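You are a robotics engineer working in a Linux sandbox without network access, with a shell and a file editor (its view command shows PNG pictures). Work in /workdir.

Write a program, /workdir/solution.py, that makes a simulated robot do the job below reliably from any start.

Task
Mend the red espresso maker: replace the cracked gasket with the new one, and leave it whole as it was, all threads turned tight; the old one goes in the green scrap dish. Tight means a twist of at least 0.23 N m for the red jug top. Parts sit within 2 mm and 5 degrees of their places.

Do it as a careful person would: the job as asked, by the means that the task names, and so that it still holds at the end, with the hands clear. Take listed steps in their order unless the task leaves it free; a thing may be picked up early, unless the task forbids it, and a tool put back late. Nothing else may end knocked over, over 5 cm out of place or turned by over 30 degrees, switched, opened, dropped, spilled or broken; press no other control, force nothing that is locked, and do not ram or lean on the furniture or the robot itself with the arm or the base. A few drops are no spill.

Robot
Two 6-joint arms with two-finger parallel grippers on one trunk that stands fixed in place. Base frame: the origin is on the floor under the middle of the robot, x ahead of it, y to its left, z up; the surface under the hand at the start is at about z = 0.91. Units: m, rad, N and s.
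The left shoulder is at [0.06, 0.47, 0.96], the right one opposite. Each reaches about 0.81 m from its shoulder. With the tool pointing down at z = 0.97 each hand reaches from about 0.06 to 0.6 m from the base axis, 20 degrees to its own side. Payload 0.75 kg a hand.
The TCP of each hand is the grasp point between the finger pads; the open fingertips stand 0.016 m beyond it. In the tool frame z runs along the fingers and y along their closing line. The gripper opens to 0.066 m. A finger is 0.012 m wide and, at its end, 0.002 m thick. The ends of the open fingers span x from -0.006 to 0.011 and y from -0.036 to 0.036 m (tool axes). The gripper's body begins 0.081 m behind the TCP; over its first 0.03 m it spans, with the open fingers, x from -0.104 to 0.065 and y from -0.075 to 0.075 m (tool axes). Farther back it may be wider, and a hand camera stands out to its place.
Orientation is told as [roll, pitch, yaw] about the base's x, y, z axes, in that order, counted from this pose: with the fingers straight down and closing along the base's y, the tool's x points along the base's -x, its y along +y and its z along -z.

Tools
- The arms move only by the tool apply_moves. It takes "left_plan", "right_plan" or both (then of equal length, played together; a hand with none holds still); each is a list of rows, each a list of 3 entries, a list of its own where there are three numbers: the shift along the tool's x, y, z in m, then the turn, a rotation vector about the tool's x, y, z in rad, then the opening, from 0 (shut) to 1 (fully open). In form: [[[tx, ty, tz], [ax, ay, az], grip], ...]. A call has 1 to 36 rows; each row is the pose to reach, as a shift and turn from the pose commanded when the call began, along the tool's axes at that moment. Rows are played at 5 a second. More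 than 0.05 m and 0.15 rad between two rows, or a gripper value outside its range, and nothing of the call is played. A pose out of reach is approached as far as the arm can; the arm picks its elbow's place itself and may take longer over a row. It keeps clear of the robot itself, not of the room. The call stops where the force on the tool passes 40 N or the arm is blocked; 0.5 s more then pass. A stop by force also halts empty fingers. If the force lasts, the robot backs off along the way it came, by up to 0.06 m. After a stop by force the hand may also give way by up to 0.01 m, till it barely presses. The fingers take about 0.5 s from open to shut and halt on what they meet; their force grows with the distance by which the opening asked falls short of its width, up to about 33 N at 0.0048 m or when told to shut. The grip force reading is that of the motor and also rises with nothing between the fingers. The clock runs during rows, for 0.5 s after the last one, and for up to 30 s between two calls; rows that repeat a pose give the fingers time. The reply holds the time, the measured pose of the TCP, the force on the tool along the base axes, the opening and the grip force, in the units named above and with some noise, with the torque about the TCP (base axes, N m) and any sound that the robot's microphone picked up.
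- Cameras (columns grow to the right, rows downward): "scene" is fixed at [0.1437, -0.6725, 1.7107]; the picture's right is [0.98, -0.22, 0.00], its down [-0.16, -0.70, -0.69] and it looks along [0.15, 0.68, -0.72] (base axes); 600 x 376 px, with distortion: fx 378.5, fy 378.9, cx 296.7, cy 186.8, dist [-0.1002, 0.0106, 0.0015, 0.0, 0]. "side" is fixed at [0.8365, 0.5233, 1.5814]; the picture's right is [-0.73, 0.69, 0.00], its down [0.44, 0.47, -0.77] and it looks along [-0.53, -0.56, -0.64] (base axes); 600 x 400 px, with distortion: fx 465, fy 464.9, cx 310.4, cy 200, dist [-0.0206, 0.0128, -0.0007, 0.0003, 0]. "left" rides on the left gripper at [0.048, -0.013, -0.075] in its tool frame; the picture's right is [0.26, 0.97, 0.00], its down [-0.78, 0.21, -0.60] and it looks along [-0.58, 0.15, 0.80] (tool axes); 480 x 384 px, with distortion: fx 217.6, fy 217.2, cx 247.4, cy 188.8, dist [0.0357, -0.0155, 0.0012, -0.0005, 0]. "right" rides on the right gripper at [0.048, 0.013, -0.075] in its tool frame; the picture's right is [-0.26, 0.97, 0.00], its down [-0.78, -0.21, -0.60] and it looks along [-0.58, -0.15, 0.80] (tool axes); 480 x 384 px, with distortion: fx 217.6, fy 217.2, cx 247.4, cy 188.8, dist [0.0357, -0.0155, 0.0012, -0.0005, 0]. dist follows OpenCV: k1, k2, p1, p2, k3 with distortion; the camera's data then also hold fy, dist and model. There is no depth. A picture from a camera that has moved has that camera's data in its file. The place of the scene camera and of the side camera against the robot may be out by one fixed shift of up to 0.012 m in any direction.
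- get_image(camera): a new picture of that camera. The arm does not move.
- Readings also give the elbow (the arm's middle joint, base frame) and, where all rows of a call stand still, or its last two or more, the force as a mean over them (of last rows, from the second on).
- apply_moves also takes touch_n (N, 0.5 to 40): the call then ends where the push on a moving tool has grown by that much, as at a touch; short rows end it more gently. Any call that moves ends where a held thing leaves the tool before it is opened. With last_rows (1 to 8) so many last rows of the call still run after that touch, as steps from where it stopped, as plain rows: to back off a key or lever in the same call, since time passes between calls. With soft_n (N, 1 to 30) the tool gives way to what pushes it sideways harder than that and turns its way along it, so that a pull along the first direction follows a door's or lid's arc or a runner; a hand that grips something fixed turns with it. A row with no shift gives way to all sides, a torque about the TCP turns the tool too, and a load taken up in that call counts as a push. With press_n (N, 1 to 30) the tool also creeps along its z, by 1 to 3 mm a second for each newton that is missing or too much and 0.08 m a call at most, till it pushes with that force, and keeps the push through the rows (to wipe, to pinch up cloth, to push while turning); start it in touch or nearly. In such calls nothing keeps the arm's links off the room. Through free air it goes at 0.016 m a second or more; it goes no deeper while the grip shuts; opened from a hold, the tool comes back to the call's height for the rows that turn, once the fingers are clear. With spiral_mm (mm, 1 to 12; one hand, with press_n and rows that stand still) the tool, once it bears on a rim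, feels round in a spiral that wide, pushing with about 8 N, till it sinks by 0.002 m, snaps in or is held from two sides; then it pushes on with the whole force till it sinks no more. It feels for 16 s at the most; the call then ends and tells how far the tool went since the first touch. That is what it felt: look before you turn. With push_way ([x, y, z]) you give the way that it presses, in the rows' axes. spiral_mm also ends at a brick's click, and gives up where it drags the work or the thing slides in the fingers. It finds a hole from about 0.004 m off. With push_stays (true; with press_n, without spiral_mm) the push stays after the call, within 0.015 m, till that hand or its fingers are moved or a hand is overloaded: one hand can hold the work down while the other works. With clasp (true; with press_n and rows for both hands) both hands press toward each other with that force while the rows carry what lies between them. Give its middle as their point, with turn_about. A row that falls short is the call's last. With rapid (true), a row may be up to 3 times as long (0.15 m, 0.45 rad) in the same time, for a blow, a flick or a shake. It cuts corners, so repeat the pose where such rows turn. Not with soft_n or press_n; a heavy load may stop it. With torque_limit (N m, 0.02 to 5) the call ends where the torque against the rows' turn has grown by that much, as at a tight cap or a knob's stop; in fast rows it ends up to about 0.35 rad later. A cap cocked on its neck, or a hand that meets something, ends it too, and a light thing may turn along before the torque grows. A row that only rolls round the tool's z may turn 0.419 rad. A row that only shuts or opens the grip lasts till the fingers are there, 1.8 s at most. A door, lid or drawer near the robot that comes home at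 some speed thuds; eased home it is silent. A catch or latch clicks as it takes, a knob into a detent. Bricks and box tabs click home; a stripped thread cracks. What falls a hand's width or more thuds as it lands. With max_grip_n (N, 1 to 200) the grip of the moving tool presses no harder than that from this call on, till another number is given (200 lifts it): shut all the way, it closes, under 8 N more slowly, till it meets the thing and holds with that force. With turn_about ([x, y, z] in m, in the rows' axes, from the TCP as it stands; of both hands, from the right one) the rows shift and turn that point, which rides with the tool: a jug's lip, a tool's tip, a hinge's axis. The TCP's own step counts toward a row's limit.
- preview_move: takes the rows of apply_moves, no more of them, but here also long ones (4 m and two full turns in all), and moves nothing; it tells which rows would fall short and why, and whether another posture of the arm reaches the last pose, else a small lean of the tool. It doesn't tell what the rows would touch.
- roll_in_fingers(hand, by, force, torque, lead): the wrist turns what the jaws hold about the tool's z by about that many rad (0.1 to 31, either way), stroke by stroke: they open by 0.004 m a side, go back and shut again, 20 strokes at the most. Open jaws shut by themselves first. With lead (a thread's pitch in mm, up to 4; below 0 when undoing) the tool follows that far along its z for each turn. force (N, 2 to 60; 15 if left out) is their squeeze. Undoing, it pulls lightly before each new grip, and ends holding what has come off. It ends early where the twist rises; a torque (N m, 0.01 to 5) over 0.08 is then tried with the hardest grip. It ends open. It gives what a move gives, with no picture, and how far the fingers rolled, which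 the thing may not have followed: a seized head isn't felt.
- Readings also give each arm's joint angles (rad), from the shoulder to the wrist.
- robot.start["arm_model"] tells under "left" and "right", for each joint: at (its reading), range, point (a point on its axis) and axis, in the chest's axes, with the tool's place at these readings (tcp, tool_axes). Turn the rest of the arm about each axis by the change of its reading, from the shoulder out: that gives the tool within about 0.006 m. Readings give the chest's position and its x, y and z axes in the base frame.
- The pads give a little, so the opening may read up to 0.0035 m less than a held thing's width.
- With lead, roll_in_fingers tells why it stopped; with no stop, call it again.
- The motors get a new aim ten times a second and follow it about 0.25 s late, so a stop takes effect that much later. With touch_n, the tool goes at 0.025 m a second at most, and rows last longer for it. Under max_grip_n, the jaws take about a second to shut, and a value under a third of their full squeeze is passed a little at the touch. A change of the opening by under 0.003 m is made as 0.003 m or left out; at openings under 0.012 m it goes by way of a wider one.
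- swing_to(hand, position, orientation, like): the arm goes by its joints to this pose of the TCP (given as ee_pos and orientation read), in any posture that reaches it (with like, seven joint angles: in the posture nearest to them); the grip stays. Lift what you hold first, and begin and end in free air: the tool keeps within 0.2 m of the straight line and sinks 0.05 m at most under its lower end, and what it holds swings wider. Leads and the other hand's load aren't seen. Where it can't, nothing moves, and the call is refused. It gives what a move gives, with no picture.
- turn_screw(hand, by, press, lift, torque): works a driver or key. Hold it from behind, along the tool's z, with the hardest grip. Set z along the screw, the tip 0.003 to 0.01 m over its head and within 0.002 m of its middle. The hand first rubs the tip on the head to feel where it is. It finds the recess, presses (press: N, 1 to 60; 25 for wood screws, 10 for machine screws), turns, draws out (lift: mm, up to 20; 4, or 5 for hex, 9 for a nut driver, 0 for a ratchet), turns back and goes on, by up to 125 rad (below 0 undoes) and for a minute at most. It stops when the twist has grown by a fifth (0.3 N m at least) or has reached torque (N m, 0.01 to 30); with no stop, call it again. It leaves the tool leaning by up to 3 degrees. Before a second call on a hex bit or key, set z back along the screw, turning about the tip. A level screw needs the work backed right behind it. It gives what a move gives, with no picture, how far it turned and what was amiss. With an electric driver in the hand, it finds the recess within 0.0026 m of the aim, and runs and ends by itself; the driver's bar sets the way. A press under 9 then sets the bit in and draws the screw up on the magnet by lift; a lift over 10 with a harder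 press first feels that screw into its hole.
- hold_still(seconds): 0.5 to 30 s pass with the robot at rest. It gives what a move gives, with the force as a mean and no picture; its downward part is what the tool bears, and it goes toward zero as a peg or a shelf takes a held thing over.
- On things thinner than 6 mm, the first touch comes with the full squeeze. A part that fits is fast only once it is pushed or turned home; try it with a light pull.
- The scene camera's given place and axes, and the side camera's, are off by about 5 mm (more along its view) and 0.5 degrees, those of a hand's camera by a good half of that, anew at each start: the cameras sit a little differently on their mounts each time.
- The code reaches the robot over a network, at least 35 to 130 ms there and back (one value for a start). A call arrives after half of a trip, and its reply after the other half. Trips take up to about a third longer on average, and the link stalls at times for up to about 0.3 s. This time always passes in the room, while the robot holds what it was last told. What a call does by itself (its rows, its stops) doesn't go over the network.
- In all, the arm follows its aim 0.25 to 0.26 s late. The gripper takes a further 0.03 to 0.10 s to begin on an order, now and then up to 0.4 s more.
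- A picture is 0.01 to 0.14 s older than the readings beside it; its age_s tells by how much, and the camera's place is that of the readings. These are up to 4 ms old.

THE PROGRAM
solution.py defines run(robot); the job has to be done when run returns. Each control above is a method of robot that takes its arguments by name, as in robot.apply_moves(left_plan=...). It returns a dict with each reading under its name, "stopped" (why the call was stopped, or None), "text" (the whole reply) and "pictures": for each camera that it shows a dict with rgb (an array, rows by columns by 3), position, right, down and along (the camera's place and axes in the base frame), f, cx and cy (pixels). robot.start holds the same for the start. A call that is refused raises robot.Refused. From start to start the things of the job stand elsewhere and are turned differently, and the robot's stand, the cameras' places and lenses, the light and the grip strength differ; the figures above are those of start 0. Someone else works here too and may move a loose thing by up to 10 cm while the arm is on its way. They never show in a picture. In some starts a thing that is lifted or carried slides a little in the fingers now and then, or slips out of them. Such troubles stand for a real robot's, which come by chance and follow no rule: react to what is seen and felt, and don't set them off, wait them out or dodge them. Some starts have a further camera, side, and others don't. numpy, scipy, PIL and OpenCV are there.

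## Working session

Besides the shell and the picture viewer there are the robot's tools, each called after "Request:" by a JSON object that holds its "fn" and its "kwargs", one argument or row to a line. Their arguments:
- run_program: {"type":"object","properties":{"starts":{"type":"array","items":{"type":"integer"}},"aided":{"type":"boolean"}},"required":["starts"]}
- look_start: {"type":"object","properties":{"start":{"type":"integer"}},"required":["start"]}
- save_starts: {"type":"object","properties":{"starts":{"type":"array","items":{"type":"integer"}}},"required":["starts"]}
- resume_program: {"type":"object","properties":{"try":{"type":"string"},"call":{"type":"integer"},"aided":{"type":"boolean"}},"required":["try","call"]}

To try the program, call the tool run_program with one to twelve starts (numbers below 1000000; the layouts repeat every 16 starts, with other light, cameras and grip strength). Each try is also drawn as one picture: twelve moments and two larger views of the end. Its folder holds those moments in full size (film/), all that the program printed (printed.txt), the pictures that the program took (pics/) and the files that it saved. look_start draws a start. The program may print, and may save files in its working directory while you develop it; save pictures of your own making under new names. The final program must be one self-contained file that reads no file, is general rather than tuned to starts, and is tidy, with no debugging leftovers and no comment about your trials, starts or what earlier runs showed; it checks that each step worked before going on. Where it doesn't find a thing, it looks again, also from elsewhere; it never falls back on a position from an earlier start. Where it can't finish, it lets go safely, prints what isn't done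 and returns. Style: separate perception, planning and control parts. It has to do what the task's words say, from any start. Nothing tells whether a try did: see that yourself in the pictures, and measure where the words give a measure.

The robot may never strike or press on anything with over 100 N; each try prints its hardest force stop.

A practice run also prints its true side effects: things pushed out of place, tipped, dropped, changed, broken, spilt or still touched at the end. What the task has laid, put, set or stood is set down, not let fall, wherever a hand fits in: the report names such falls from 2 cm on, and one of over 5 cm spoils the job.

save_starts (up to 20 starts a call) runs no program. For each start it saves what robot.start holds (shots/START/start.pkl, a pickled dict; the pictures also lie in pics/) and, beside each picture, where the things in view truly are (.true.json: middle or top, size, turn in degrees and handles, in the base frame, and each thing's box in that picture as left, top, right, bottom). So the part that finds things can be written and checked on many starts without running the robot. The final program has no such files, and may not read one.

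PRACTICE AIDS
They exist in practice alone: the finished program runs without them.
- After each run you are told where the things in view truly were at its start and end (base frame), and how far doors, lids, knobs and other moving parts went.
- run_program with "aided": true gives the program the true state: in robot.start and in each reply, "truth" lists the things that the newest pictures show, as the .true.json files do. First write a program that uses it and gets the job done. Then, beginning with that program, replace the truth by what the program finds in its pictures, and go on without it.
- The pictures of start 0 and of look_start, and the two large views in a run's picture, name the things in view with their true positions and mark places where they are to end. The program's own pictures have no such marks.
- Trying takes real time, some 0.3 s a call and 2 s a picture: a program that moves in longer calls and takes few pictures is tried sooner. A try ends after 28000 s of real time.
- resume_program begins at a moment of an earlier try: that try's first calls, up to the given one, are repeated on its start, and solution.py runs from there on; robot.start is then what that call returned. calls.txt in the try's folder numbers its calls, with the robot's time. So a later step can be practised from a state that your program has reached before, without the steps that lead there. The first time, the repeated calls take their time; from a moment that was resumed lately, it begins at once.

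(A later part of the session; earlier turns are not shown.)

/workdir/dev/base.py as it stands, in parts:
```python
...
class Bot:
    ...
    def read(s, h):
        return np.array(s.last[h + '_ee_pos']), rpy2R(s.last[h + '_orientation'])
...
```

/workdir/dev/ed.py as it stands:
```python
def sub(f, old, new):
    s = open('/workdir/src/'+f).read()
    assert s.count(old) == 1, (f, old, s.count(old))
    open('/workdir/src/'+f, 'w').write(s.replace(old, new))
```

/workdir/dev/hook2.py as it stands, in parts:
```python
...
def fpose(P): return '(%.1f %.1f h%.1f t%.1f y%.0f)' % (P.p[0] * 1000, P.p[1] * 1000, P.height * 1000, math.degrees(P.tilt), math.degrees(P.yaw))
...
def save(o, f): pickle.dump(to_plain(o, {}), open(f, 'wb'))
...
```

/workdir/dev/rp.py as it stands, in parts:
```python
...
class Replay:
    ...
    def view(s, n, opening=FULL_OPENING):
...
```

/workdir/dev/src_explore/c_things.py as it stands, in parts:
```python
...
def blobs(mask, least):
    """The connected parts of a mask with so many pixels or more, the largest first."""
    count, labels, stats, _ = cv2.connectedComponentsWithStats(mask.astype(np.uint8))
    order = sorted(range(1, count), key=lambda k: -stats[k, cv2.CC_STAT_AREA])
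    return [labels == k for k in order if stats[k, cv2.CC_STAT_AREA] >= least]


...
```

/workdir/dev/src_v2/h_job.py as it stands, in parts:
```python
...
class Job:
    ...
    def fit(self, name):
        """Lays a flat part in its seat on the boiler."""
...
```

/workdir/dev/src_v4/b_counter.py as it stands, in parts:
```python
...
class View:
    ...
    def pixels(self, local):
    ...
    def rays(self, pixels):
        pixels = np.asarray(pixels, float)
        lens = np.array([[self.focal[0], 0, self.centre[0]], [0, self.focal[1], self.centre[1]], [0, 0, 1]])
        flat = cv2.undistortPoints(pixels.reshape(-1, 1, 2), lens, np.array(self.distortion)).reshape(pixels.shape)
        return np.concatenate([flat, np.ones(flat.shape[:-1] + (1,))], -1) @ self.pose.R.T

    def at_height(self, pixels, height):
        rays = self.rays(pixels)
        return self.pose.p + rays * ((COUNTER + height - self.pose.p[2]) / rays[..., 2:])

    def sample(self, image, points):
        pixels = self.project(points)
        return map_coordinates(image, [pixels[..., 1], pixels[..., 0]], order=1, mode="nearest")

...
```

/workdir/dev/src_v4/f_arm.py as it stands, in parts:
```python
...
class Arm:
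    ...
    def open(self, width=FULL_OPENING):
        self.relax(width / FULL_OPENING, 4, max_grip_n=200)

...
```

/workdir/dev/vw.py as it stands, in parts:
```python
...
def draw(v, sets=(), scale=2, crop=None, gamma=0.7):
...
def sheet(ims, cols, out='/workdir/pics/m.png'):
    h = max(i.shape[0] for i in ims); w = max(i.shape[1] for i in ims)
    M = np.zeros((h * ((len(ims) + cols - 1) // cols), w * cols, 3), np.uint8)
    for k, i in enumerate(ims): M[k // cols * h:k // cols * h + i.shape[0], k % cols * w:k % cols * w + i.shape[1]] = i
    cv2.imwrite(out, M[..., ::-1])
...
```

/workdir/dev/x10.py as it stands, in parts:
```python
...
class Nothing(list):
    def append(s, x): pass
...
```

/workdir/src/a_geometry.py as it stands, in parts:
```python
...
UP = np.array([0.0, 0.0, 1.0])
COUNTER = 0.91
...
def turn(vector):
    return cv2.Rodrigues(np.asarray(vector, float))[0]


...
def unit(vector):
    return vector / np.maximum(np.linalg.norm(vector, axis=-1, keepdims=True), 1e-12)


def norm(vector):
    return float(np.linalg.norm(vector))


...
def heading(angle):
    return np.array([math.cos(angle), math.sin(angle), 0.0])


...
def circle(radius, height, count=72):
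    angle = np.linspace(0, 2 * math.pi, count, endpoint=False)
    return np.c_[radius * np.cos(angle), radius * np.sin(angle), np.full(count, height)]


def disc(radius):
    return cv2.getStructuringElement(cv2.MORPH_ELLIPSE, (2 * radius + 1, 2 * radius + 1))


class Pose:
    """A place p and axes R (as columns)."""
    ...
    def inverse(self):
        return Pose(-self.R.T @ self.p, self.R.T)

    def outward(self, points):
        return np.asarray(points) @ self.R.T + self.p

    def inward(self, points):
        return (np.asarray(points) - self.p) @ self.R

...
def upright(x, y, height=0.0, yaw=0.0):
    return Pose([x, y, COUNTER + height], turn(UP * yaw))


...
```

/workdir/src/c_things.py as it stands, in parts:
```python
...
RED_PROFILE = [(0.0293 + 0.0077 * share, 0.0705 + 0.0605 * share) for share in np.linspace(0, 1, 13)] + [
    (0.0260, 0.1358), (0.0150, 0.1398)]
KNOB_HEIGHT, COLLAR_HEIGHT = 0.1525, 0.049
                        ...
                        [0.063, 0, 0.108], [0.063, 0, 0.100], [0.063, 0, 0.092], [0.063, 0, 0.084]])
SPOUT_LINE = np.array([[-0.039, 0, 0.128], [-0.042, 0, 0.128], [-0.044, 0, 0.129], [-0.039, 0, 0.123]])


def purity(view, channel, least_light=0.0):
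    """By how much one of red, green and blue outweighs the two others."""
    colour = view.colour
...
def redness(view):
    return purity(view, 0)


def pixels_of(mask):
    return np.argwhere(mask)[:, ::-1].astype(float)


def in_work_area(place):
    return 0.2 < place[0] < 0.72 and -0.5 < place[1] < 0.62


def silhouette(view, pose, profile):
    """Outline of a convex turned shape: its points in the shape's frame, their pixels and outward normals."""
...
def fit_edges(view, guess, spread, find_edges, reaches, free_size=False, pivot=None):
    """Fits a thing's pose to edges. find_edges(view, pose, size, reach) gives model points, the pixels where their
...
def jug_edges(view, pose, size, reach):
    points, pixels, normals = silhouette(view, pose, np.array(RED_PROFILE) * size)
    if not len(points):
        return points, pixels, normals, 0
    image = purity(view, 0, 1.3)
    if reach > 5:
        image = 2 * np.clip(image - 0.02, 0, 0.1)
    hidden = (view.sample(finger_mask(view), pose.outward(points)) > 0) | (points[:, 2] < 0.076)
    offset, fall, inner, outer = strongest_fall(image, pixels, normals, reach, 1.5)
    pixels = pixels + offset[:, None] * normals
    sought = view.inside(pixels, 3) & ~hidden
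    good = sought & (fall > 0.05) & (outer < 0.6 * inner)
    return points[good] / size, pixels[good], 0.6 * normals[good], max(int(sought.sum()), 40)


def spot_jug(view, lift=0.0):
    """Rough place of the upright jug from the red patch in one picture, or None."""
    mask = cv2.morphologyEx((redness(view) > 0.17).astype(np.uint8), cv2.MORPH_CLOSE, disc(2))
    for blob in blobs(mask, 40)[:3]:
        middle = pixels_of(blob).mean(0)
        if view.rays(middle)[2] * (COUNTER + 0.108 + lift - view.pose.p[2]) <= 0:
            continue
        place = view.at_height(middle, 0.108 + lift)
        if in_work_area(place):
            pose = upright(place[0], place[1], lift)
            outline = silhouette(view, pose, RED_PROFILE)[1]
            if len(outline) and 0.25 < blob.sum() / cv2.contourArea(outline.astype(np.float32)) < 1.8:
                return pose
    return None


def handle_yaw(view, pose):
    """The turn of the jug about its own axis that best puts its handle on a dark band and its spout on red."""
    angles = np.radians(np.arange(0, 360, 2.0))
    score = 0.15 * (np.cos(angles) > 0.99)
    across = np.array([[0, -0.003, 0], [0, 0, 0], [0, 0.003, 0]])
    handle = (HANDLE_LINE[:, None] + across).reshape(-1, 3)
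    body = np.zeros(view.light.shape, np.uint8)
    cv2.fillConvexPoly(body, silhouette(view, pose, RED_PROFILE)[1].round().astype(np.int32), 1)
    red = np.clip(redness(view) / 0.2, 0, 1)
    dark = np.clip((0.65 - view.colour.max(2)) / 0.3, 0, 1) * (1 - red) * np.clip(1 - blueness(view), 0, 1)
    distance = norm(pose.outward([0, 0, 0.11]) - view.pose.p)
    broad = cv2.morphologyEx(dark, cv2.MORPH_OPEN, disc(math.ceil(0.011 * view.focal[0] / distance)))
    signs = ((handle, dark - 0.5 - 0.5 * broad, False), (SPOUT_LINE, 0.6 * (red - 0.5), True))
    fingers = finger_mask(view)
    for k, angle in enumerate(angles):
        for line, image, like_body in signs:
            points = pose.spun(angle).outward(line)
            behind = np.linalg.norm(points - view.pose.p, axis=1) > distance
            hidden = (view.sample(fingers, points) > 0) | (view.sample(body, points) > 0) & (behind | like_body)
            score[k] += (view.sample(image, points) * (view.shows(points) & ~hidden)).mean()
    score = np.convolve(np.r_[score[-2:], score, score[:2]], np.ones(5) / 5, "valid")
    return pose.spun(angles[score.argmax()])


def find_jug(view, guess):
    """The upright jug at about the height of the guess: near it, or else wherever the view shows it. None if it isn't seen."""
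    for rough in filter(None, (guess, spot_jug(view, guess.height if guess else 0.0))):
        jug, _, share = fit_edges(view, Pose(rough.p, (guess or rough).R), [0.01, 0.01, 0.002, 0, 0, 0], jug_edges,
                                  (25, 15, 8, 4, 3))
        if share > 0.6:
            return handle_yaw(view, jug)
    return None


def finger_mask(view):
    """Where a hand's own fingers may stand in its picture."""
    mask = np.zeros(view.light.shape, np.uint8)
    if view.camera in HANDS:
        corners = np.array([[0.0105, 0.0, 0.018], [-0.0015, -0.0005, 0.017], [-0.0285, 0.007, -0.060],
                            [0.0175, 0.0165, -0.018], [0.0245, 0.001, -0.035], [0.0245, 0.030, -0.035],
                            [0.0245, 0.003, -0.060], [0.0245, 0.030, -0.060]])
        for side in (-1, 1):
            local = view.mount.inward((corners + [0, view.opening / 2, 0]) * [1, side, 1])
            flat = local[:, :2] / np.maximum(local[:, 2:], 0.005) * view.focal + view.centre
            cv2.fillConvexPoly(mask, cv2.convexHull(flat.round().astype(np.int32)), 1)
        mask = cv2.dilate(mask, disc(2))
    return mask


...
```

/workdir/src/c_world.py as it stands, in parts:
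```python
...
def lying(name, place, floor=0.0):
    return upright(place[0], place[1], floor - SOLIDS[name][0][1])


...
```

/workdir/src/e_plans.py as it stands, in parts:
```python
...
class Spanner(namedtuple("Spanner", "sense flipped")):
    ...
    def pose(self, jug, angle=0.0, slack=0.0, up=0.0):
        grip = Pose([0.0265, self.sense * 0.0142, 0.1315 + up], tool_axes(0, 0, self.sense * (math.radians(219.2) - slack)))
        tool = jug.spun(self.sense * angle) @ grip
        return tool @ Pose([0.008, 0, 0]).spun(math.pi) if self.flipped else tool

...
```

View /workdir/pics/m106.png

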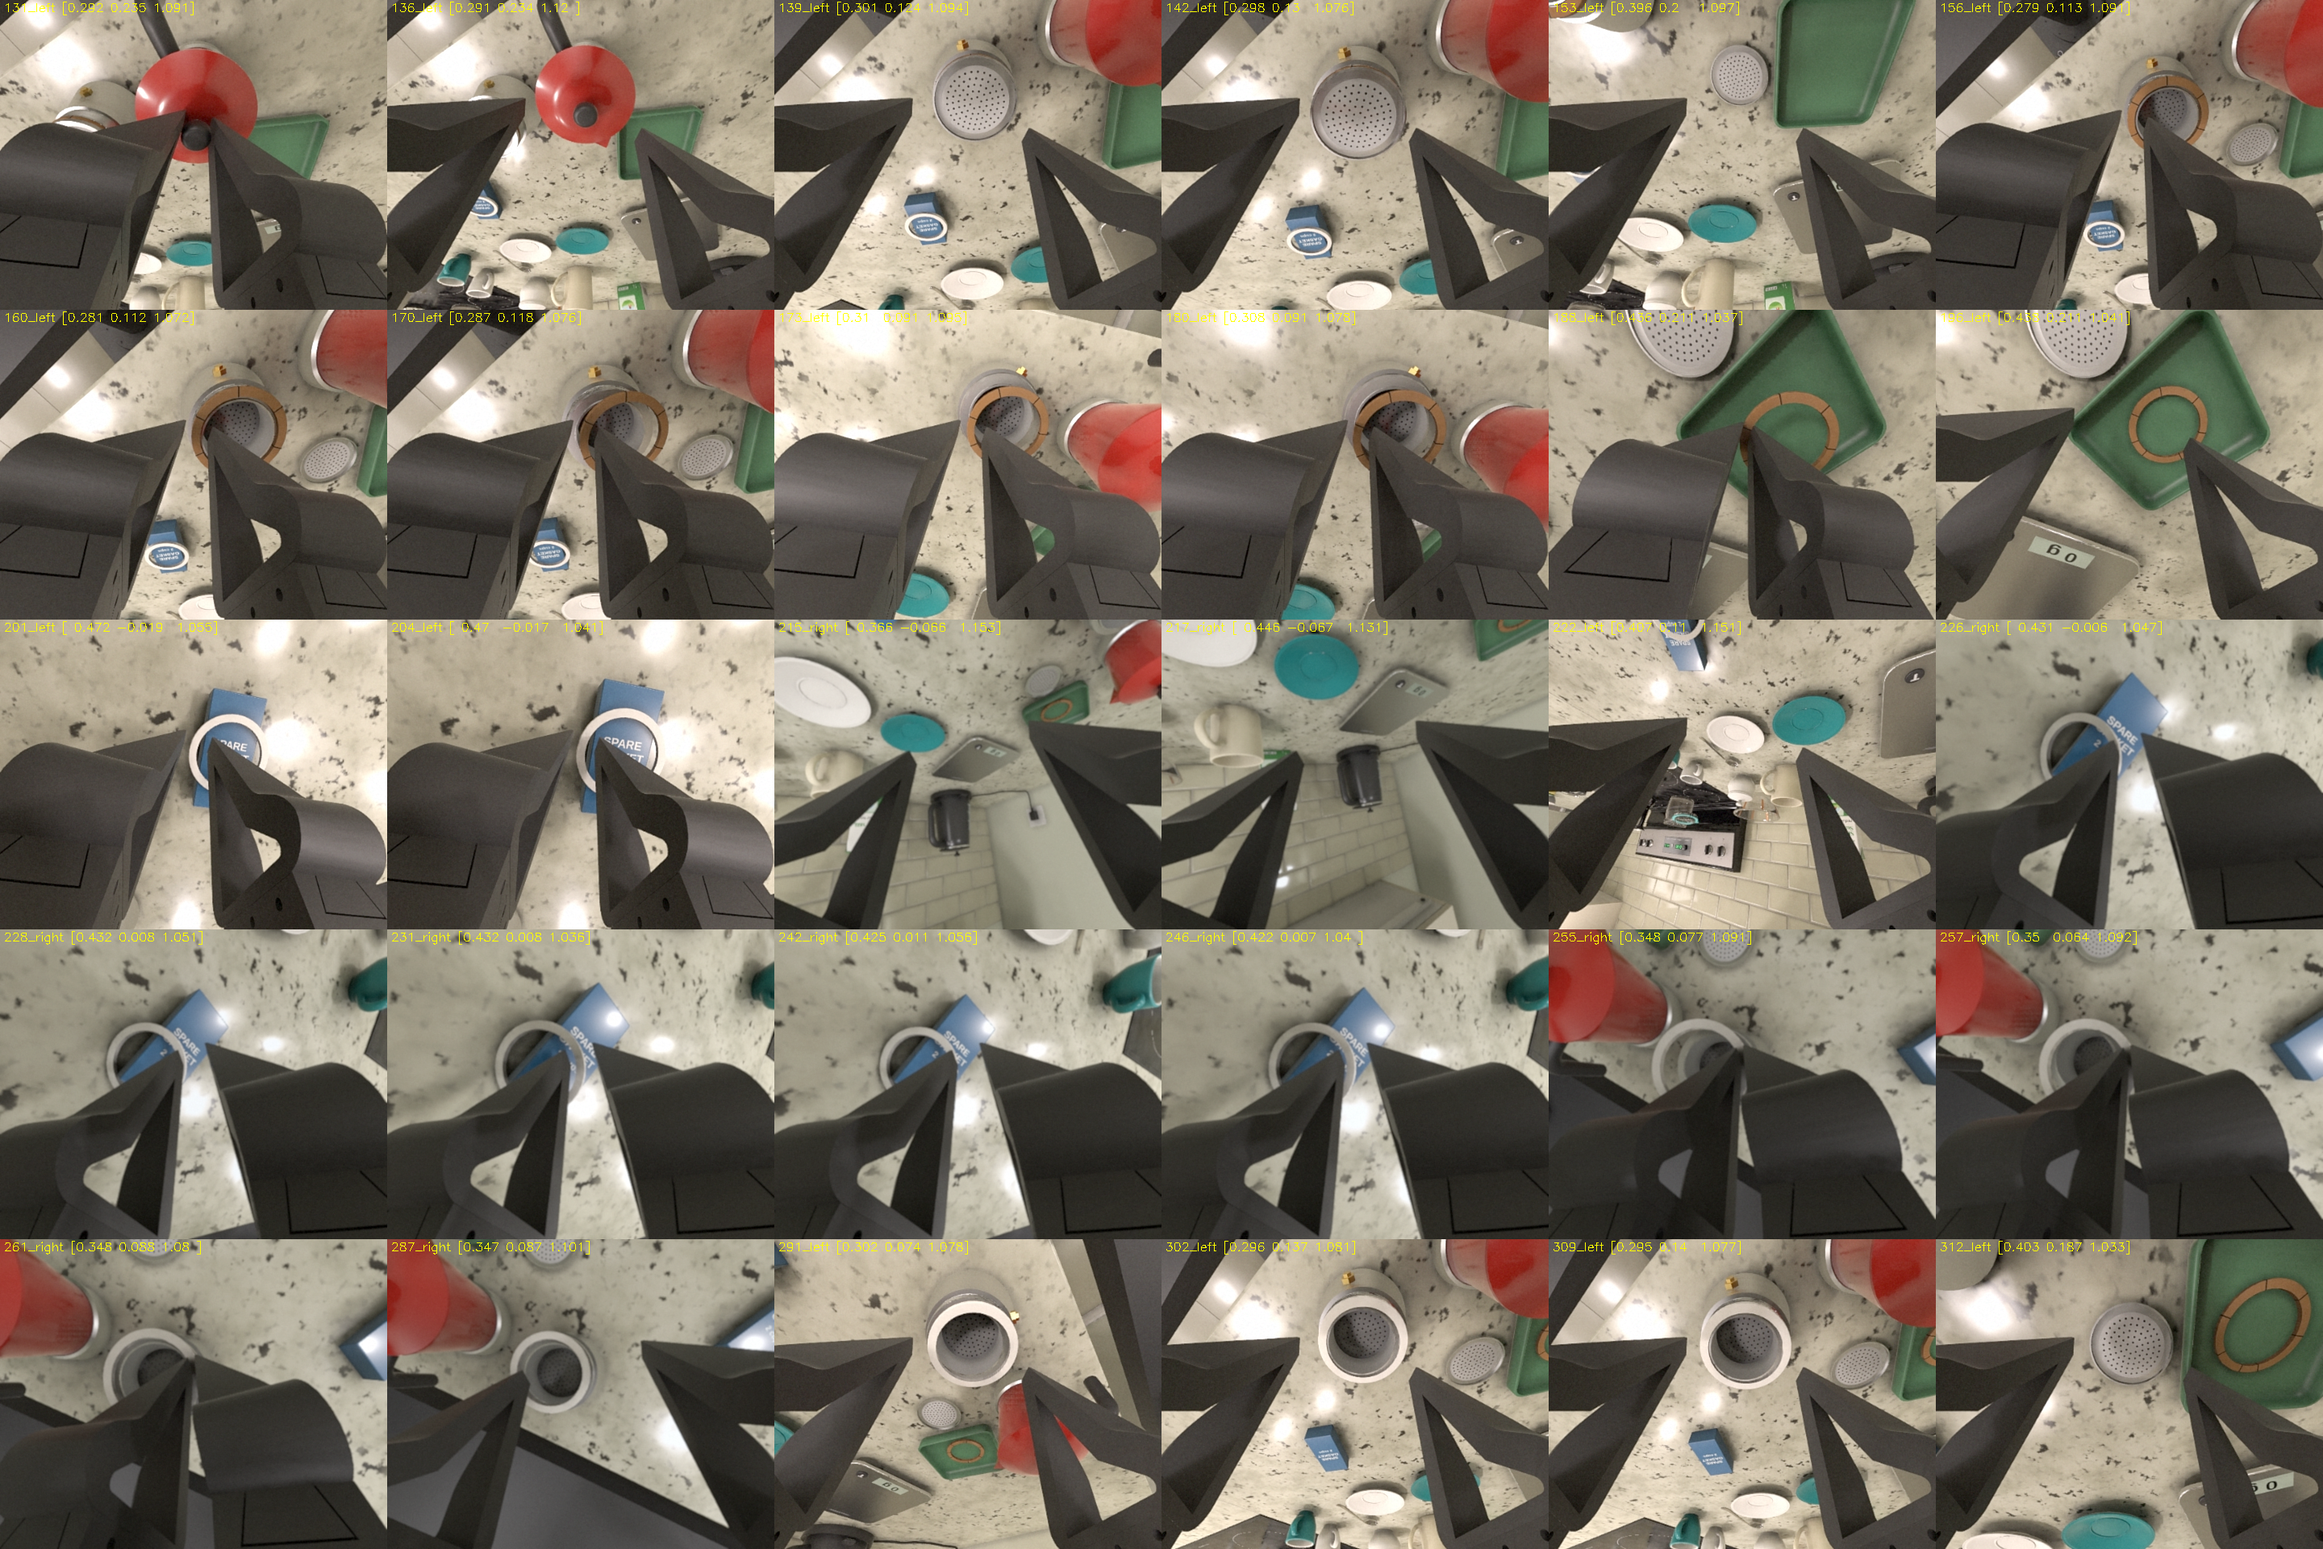

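View /workdir/pics/m.png

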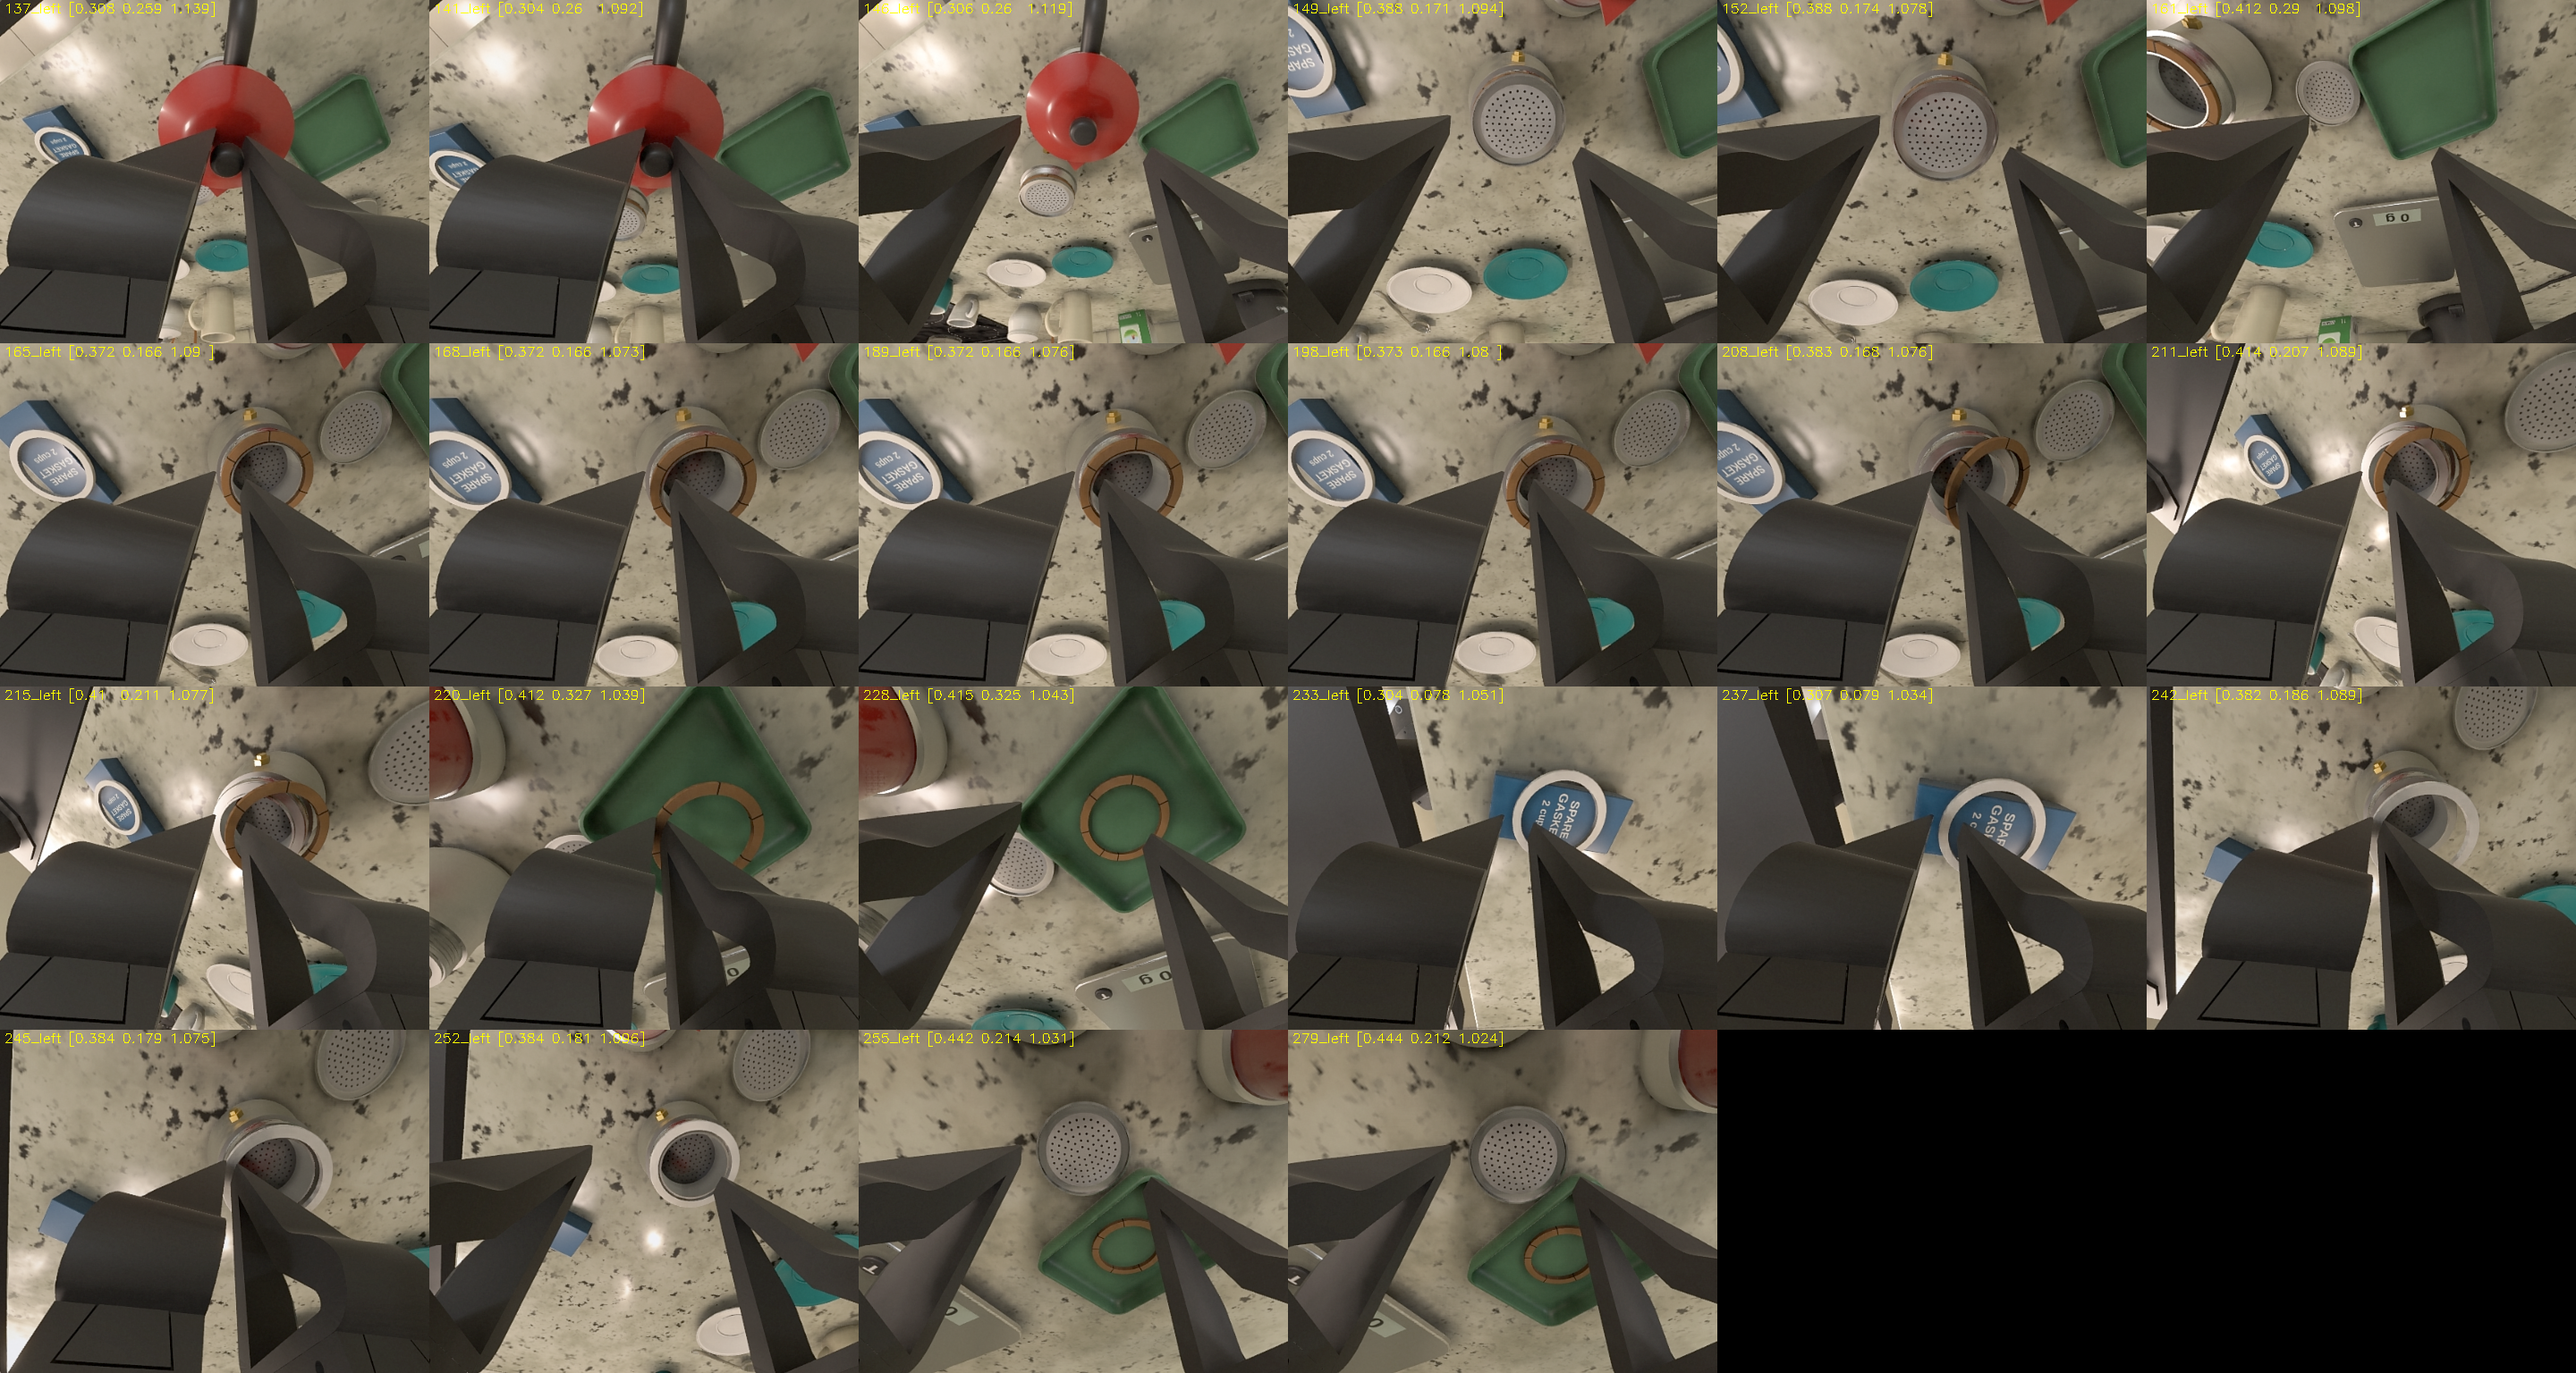

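```bash
cd /workdir; rm -rf dev/src_v5; cp -r src dev/src_v5; python3 - <<'EOF'
exec(open('/workdir/dev/ed.py').read())
s=open('/workdir/src/c_things.py').read()
a=s.index('def spot_jug('); b=s.index('def handle_yaw(')
sub('c_things.py', s[a:b], '''def red_patches(view, height):
    """Where the large red patches of a picture lie, if they are at this height; and their areas in pixels."""
    mask = cv2.morphologyEx((redness(view) > 0.17).astype(np.uint8), cv2.MORPH_CLOSE, disc(2))
    for blob in blobs(mask, 40)[:3]:
        middle = pixels_of(blob).mean(0)
        if view.rays(middle)[2] * (COUNTER + height - view.pose.p[2]) > 0 and in_work_area(view.at_height(middle, height)):
            yield view.at_height(middle, height), blob.sum()


def covers(view, jug, area):
    """Whether the jug at this pose would about cover an area of the picture."""
    outline = silhouette(view, jug, RED_PROFILE)[1]
    return len(outline) > 0 and 0.25 < area / cv2.contourArea(outline.astype(np.float32)) < 1.8


def spot_jug(view, lift=0.0):
    """Rough place of the upright jug from the red patch in one picture, or None."""
    guesses = ((upright(place[0], place[1], lift), area) for place, area in red_patches(view, 0.108 + lift))
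    return next((jug for jug, area in guesses if covers(view, jug, area)), None)


''')
s=open('/workdir/src/c_things.py').read()
a=s.index('def find_jug('); b=s.index('def finger_mask(')
sub('c_things.py', s[a:b], '''def fit_upright_jug(view, guess):
    """The upright jug at about the height of the guess, near it or else wherever the view shows it; and its fit."""
    best = (None, 0.0)
    for rough in filter(None, (guess, spot_jug(view, guess.height if guess else 0.0))):
        if best[1] < 0.6:
            jug, _, share = fit_edges(view, Pose(rough.p, (guess or rough).R), [0.01, 0.01, 0.002, 0, 0, 0], jug_edges,
                                      (25, 15, 8, 4, 3))
            best = max(best, (jug, share), key=lambda fit: fit[1])
    return best


def find_jug(view, guess):
    jug, share = fit_upright_jug(view, guess)
    return handle_yaw(view, jug) if share > JUG_FIT else None


def fit_fallen_jug(view, guess=None):
    """The jug on its side, near the guess or else wherever the view shows it; and its fit."""
    guesses = [guess] if guess else [
        rough for place, area in red_patches(view, 0.035) for yaw in np.radians(np.arange(0, 360, 30))
        for rough in [upright(*(place + 0.048 * heading(yaw))[:2], 0, yaw)] if covers(view, rough @ ON_ITS_SIDE, area)]
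    best = (None, 0.0)
    for rough in guesses:
        jug, _, share = fit_edges(view, rough @ ON_ITS_SIDE, [0.01, 0.01, 0.001, 0, 0, 0.3], jug_edges, (25, 15, 8, 4, 3),
                                  pivot=rough.outward([-0.048, 0, 0]))
        best = max(best, (jug @ ON_ITS_SIDE.inverse(), share), key=lambda fit: fit[1])
    return best


''')
sub('c_things.py','''[-0.044, 0, 0.129], [-0.039, 0, 0.123]])
''','''[-0.044, 0, 0.129], [-0.039, 0, 0.123]])
JUG_FIT = 0.5
# A fallen jug's frame lies on the counter under its knob, with x away from its collar. This is the jug's pose in it.
ON_ITS_SIDE = Pose(UP * 0.0385, turn([0, math.radians(86), 0])) @ Pose(-UP * KNOB_HEIGHT)
''')
sub('c_things.py','''    hidden = (view.sample(finger_mask(view), pose.outward(points)) > 0) | (points[:, 2] < 0.076)
''','''    knob = view.pose.inward(pose.outward(UP * KNOB_HEIGHT))
    hidden = (view.sample(finger_mask(view), pose.outward(points)) > 0) | (points[:, 2] < 0.076)
    hidden |= np.linalg.norm(unit(view.pose.inward(pose.outward(points))) - unit(knob), axis=1) < 0.009 / norm(knob)
''')
EOF
cat > dev/q13.py <<'EOF'
exec(open('/workdir/dev/rp.py').read())
import time
r=Replay('054_start102',102); w=r.world
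save(r,'/tmp/r102.pk')
ims=[]
for n,c,f in r.P:
    if n<333 or n>362: continue
    v=r.view(n)
    u,us=fit_upright_jug(v,lying('jug',[0.43,0.33]))
    t=time.time(); fl,fs=fit_fallen_jug(v)
    print(n,u and fpose(u),'%.2f'%us,'| fallen',fl and fpose(fl),'%.2f'%fs,'%.1fs'%(time.time()-t))
    sets=[]
    if u: sets.append((u.outward(silhouette(v,u,RED_PROFILE)[0]),(0,0,255)))
    if fl: j=fl@ON_ITS_SIDE; sets+= [(j.outward(silhouette(v,j,RED_PROFILE)[0]),(0,255,0)),(j.outward(circle(0.008,KNOB_HEIGHT,20)),(255,255,0)),(j.outward(circle(0.031,COLLAR_HEIGHT,40)),(255,255,0))]
    ims.append(draw(v,sets,1))
sheet(ims,4)
EOF
python3 dev/q13.py
```

```text
size 0.9982866895547271 0.9181818181818182
333 (423.2 303.1 h-58.2 t0.0 y-0) 0.35 | fallen (372.6 307.4 h-1.5 t0.0 y180) 0.88 1.2s
335 None 0.00 | fallen None 0.00 0.0s
338 (417.7 326.6 h-48.9 t0.0 y0) 0.40 | fallen None 0.00 0.0s
340 (416.6 314.0 h-50.3 t0.0 y0) 0.60 | fallen (430.3 350.4 h0.0 t0.0 y78) 0.88 1.3s
342 (408.1 304.1 h-48.1 t0.0 y-0) 0.60 | fallen (372.6 304.4 h-0.0 t0.0 y-176) 0.72 1.2s
345 (420.6 304.7 h-64.0 t0.0 y0) 0.37 | fallen (372.9 307.2 h-2.9 t0.0 y180) 0.90 1.3s
348 (419.9 301.8 h-58.2 t0.0 y-0) 0.46 | fallen (373.3 306.5 h-1.4 t0.0 y-179) 0.88 1.2s
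350 None 0.00 | fallen None 0.00 0.0s
352 (414.6 329.4 h-50.0 t0.0 y0) 0.44 | fallen (417.1 347.4 h0.0 t0.0 y101) 0.80 1.2s
354 (413.3 310.4 h-52.3 t0.0 y-0) 0.75 | fallen (373.8 307.0 h0.0 t0.0 y179) 0.95 1.2s
356 (407.9 304.4 h-47.8 t0.0 y-0) 0.62 | fallen (470.1 321.1 h0.1 t0.0 y14) 0.72 1.1s
360 (420.2 304.1 h-64.4 t0.0 y-0) 0.34 | fallen (372.9 307.2 h-2.8 t0.0 y180) 0.90 1.2s
```

View /workdir/pics/m.png

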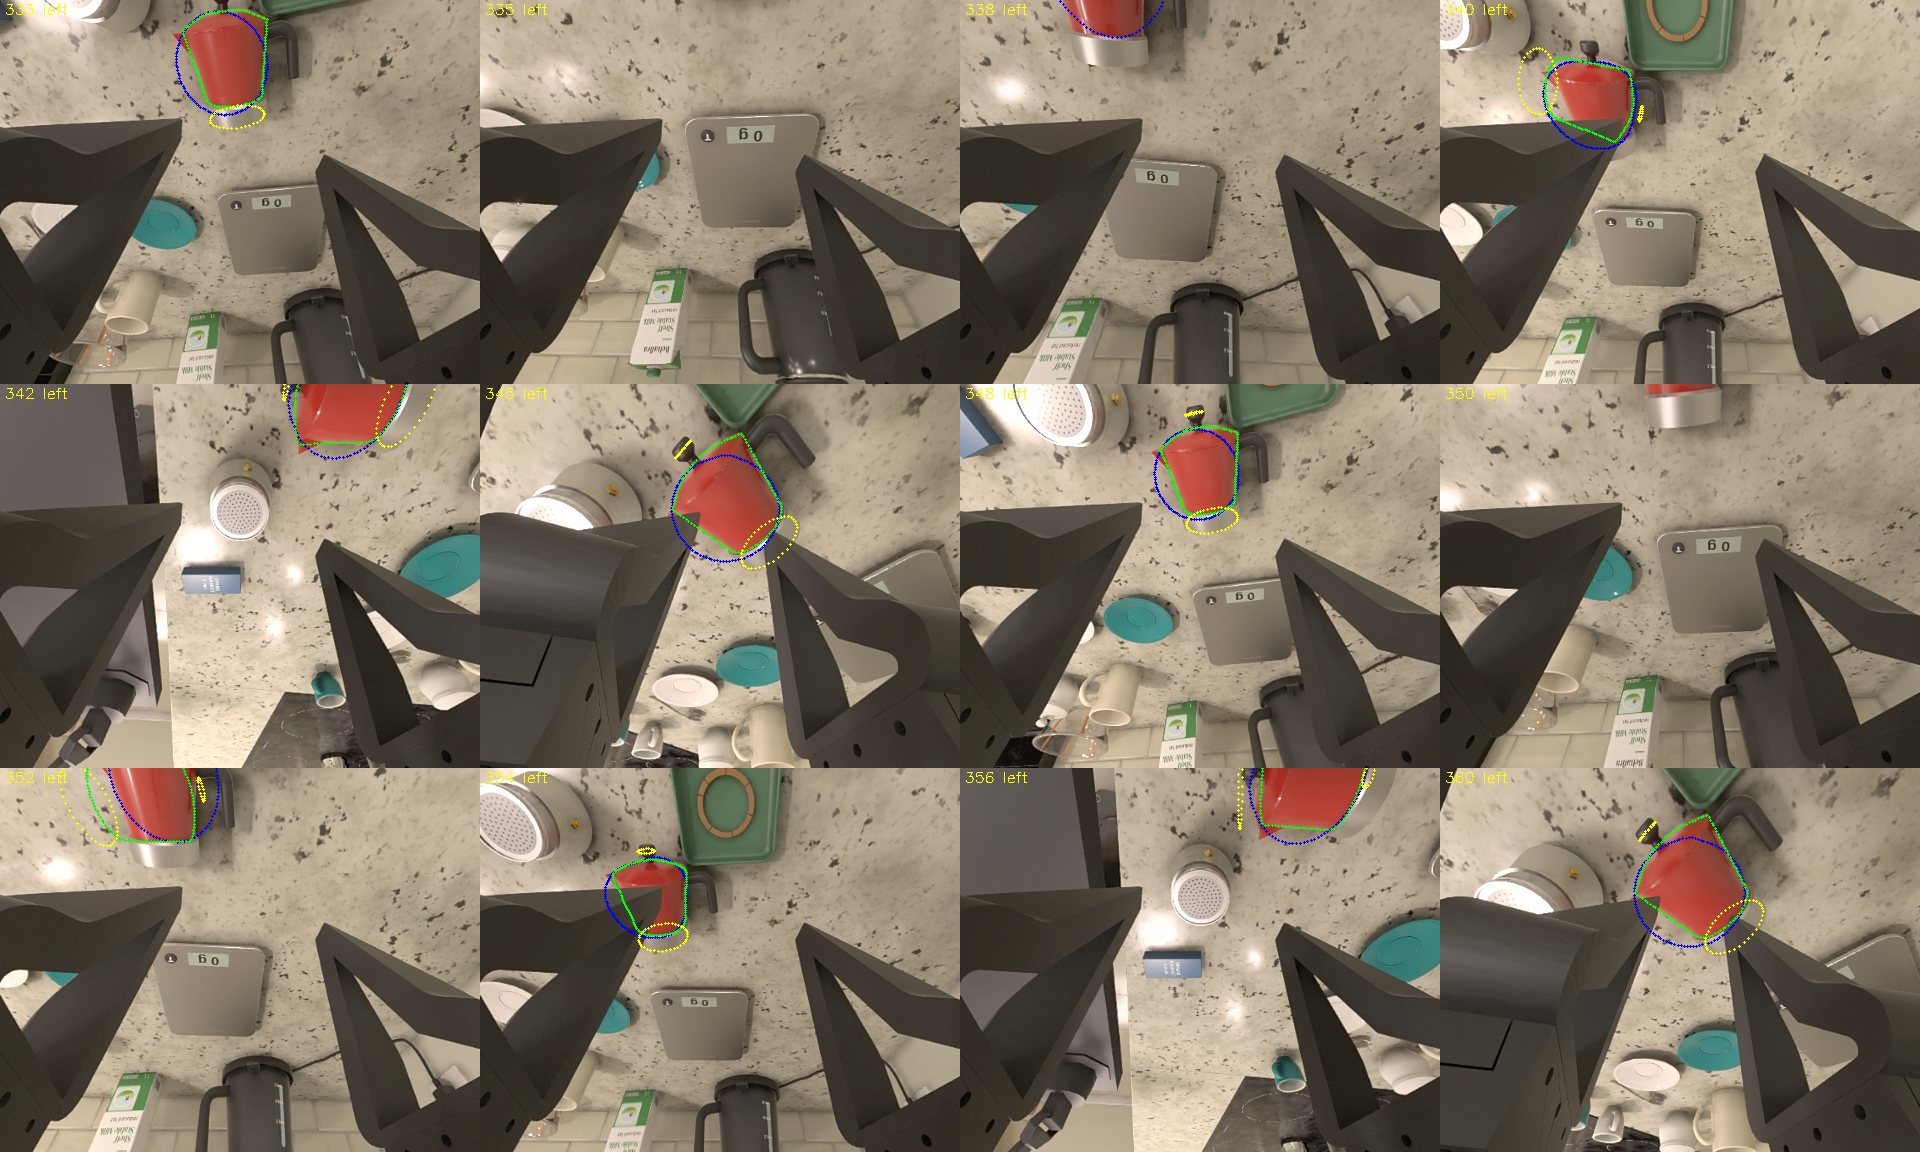

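```bash
cd /workdir; ls; ls src dev; wc -l src/*.py solution.py
```

```text
__pycache__
dev
pics
runs
shots
solution.py
src
start0
dev:
b1.py
b2.py
b3.py
base.py
ck.py
common.py
crank.py
cs.py
dj.py
e1.py
e10.py
e11.py
e12.py
e13.py
e14.py
e15.py
e16.py
e17.py
e18.py
e19.py
e2.py
e20.py
e21.py
e22.py
e23.py
e3.py
e4.py
e5.py
e6.py
e7.py
e8.py
e9.py
ed.py
en.py
en2.py
en3.py
f1.py
final.py
final_v1.py
fq.py
gk.py
h1.py
hm.py
hm2.py
hook.py
hook2.py
hook2_old.py
j1.py
j2.py
jt.py
k1.py
k2.py
kin.py
lay.py
lg.py
lib.py
lint.py
loc.py
mk.sh
mont.py
ov.py
p1.py
p2.py
pl.py
pl2.py
pm.py
q1.py
q10.py
q11.py
q12.py
q13.py
q2.py
q3.py
q4.py
q5.py
q6.py
q7.py
q8.py
q9.py
r1.py
r2.py
r3.py
r4.py
rp.py
s1.py
s2.py
s3.py
s4.py
s5.py
s6.py
show.sh
sp.py
src_explore
src_v1
src_v2
src_v3
src_v4
src_v5
surv0.pkl
surv1.pkl
surv10.pkl
surv11.pkl
surv12.pkl
surv13.pkl
surv14.pkl
surv15.pkl
surv2.pkl
surv3.pkl
surv4.pkl
surv5.pkl
surv6.pkl
surv7.pkl
surv8.pkl
surv9.pkl
sv.py
sv2.py
sv3.py
t1.py
t2.py
t3.py
t4.py
t5.py
t6.py
t7.py
t8.py
th.py
tj.py
tr.py
ts.py
tt.py
tw.py
v1.py
v2.py
v3.py
va.py
views.py
vw.py
world0.pkl
world1.pkl
world10.pkl
world11.pkl
world12.pkl
world13.pkl
world14.pkl
world15.pkl
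world2.pkl
world3.pkl
world4.pkl
world5.pkl
world6.pkl
world7.pkl
world8.pkl
world9.pkl
x1.py
x10.py
x11.py
x12.py
x2.py
x3.py
x4.py
x5.py
x6.py
x7.py
x8.py
x9.py
zp.py
zt.py

src:
a_geometry.py
b_counter.py
c_things.py
c_world.py
d_chain.py
e_plans.py
f_arm.py
g_hands.py
h_job.py
   156 src/a_geometry.py
   320 src/b_counter.py
   424 src/c_things.py
   223 src/c_world.py
   129 src/d_chain.py
   395 src/e_plans.py
   238 src/f_arm.py
   282 src/g_hands.py
   378 src/h_job.py
  2502 solution.py
  5047 total
```

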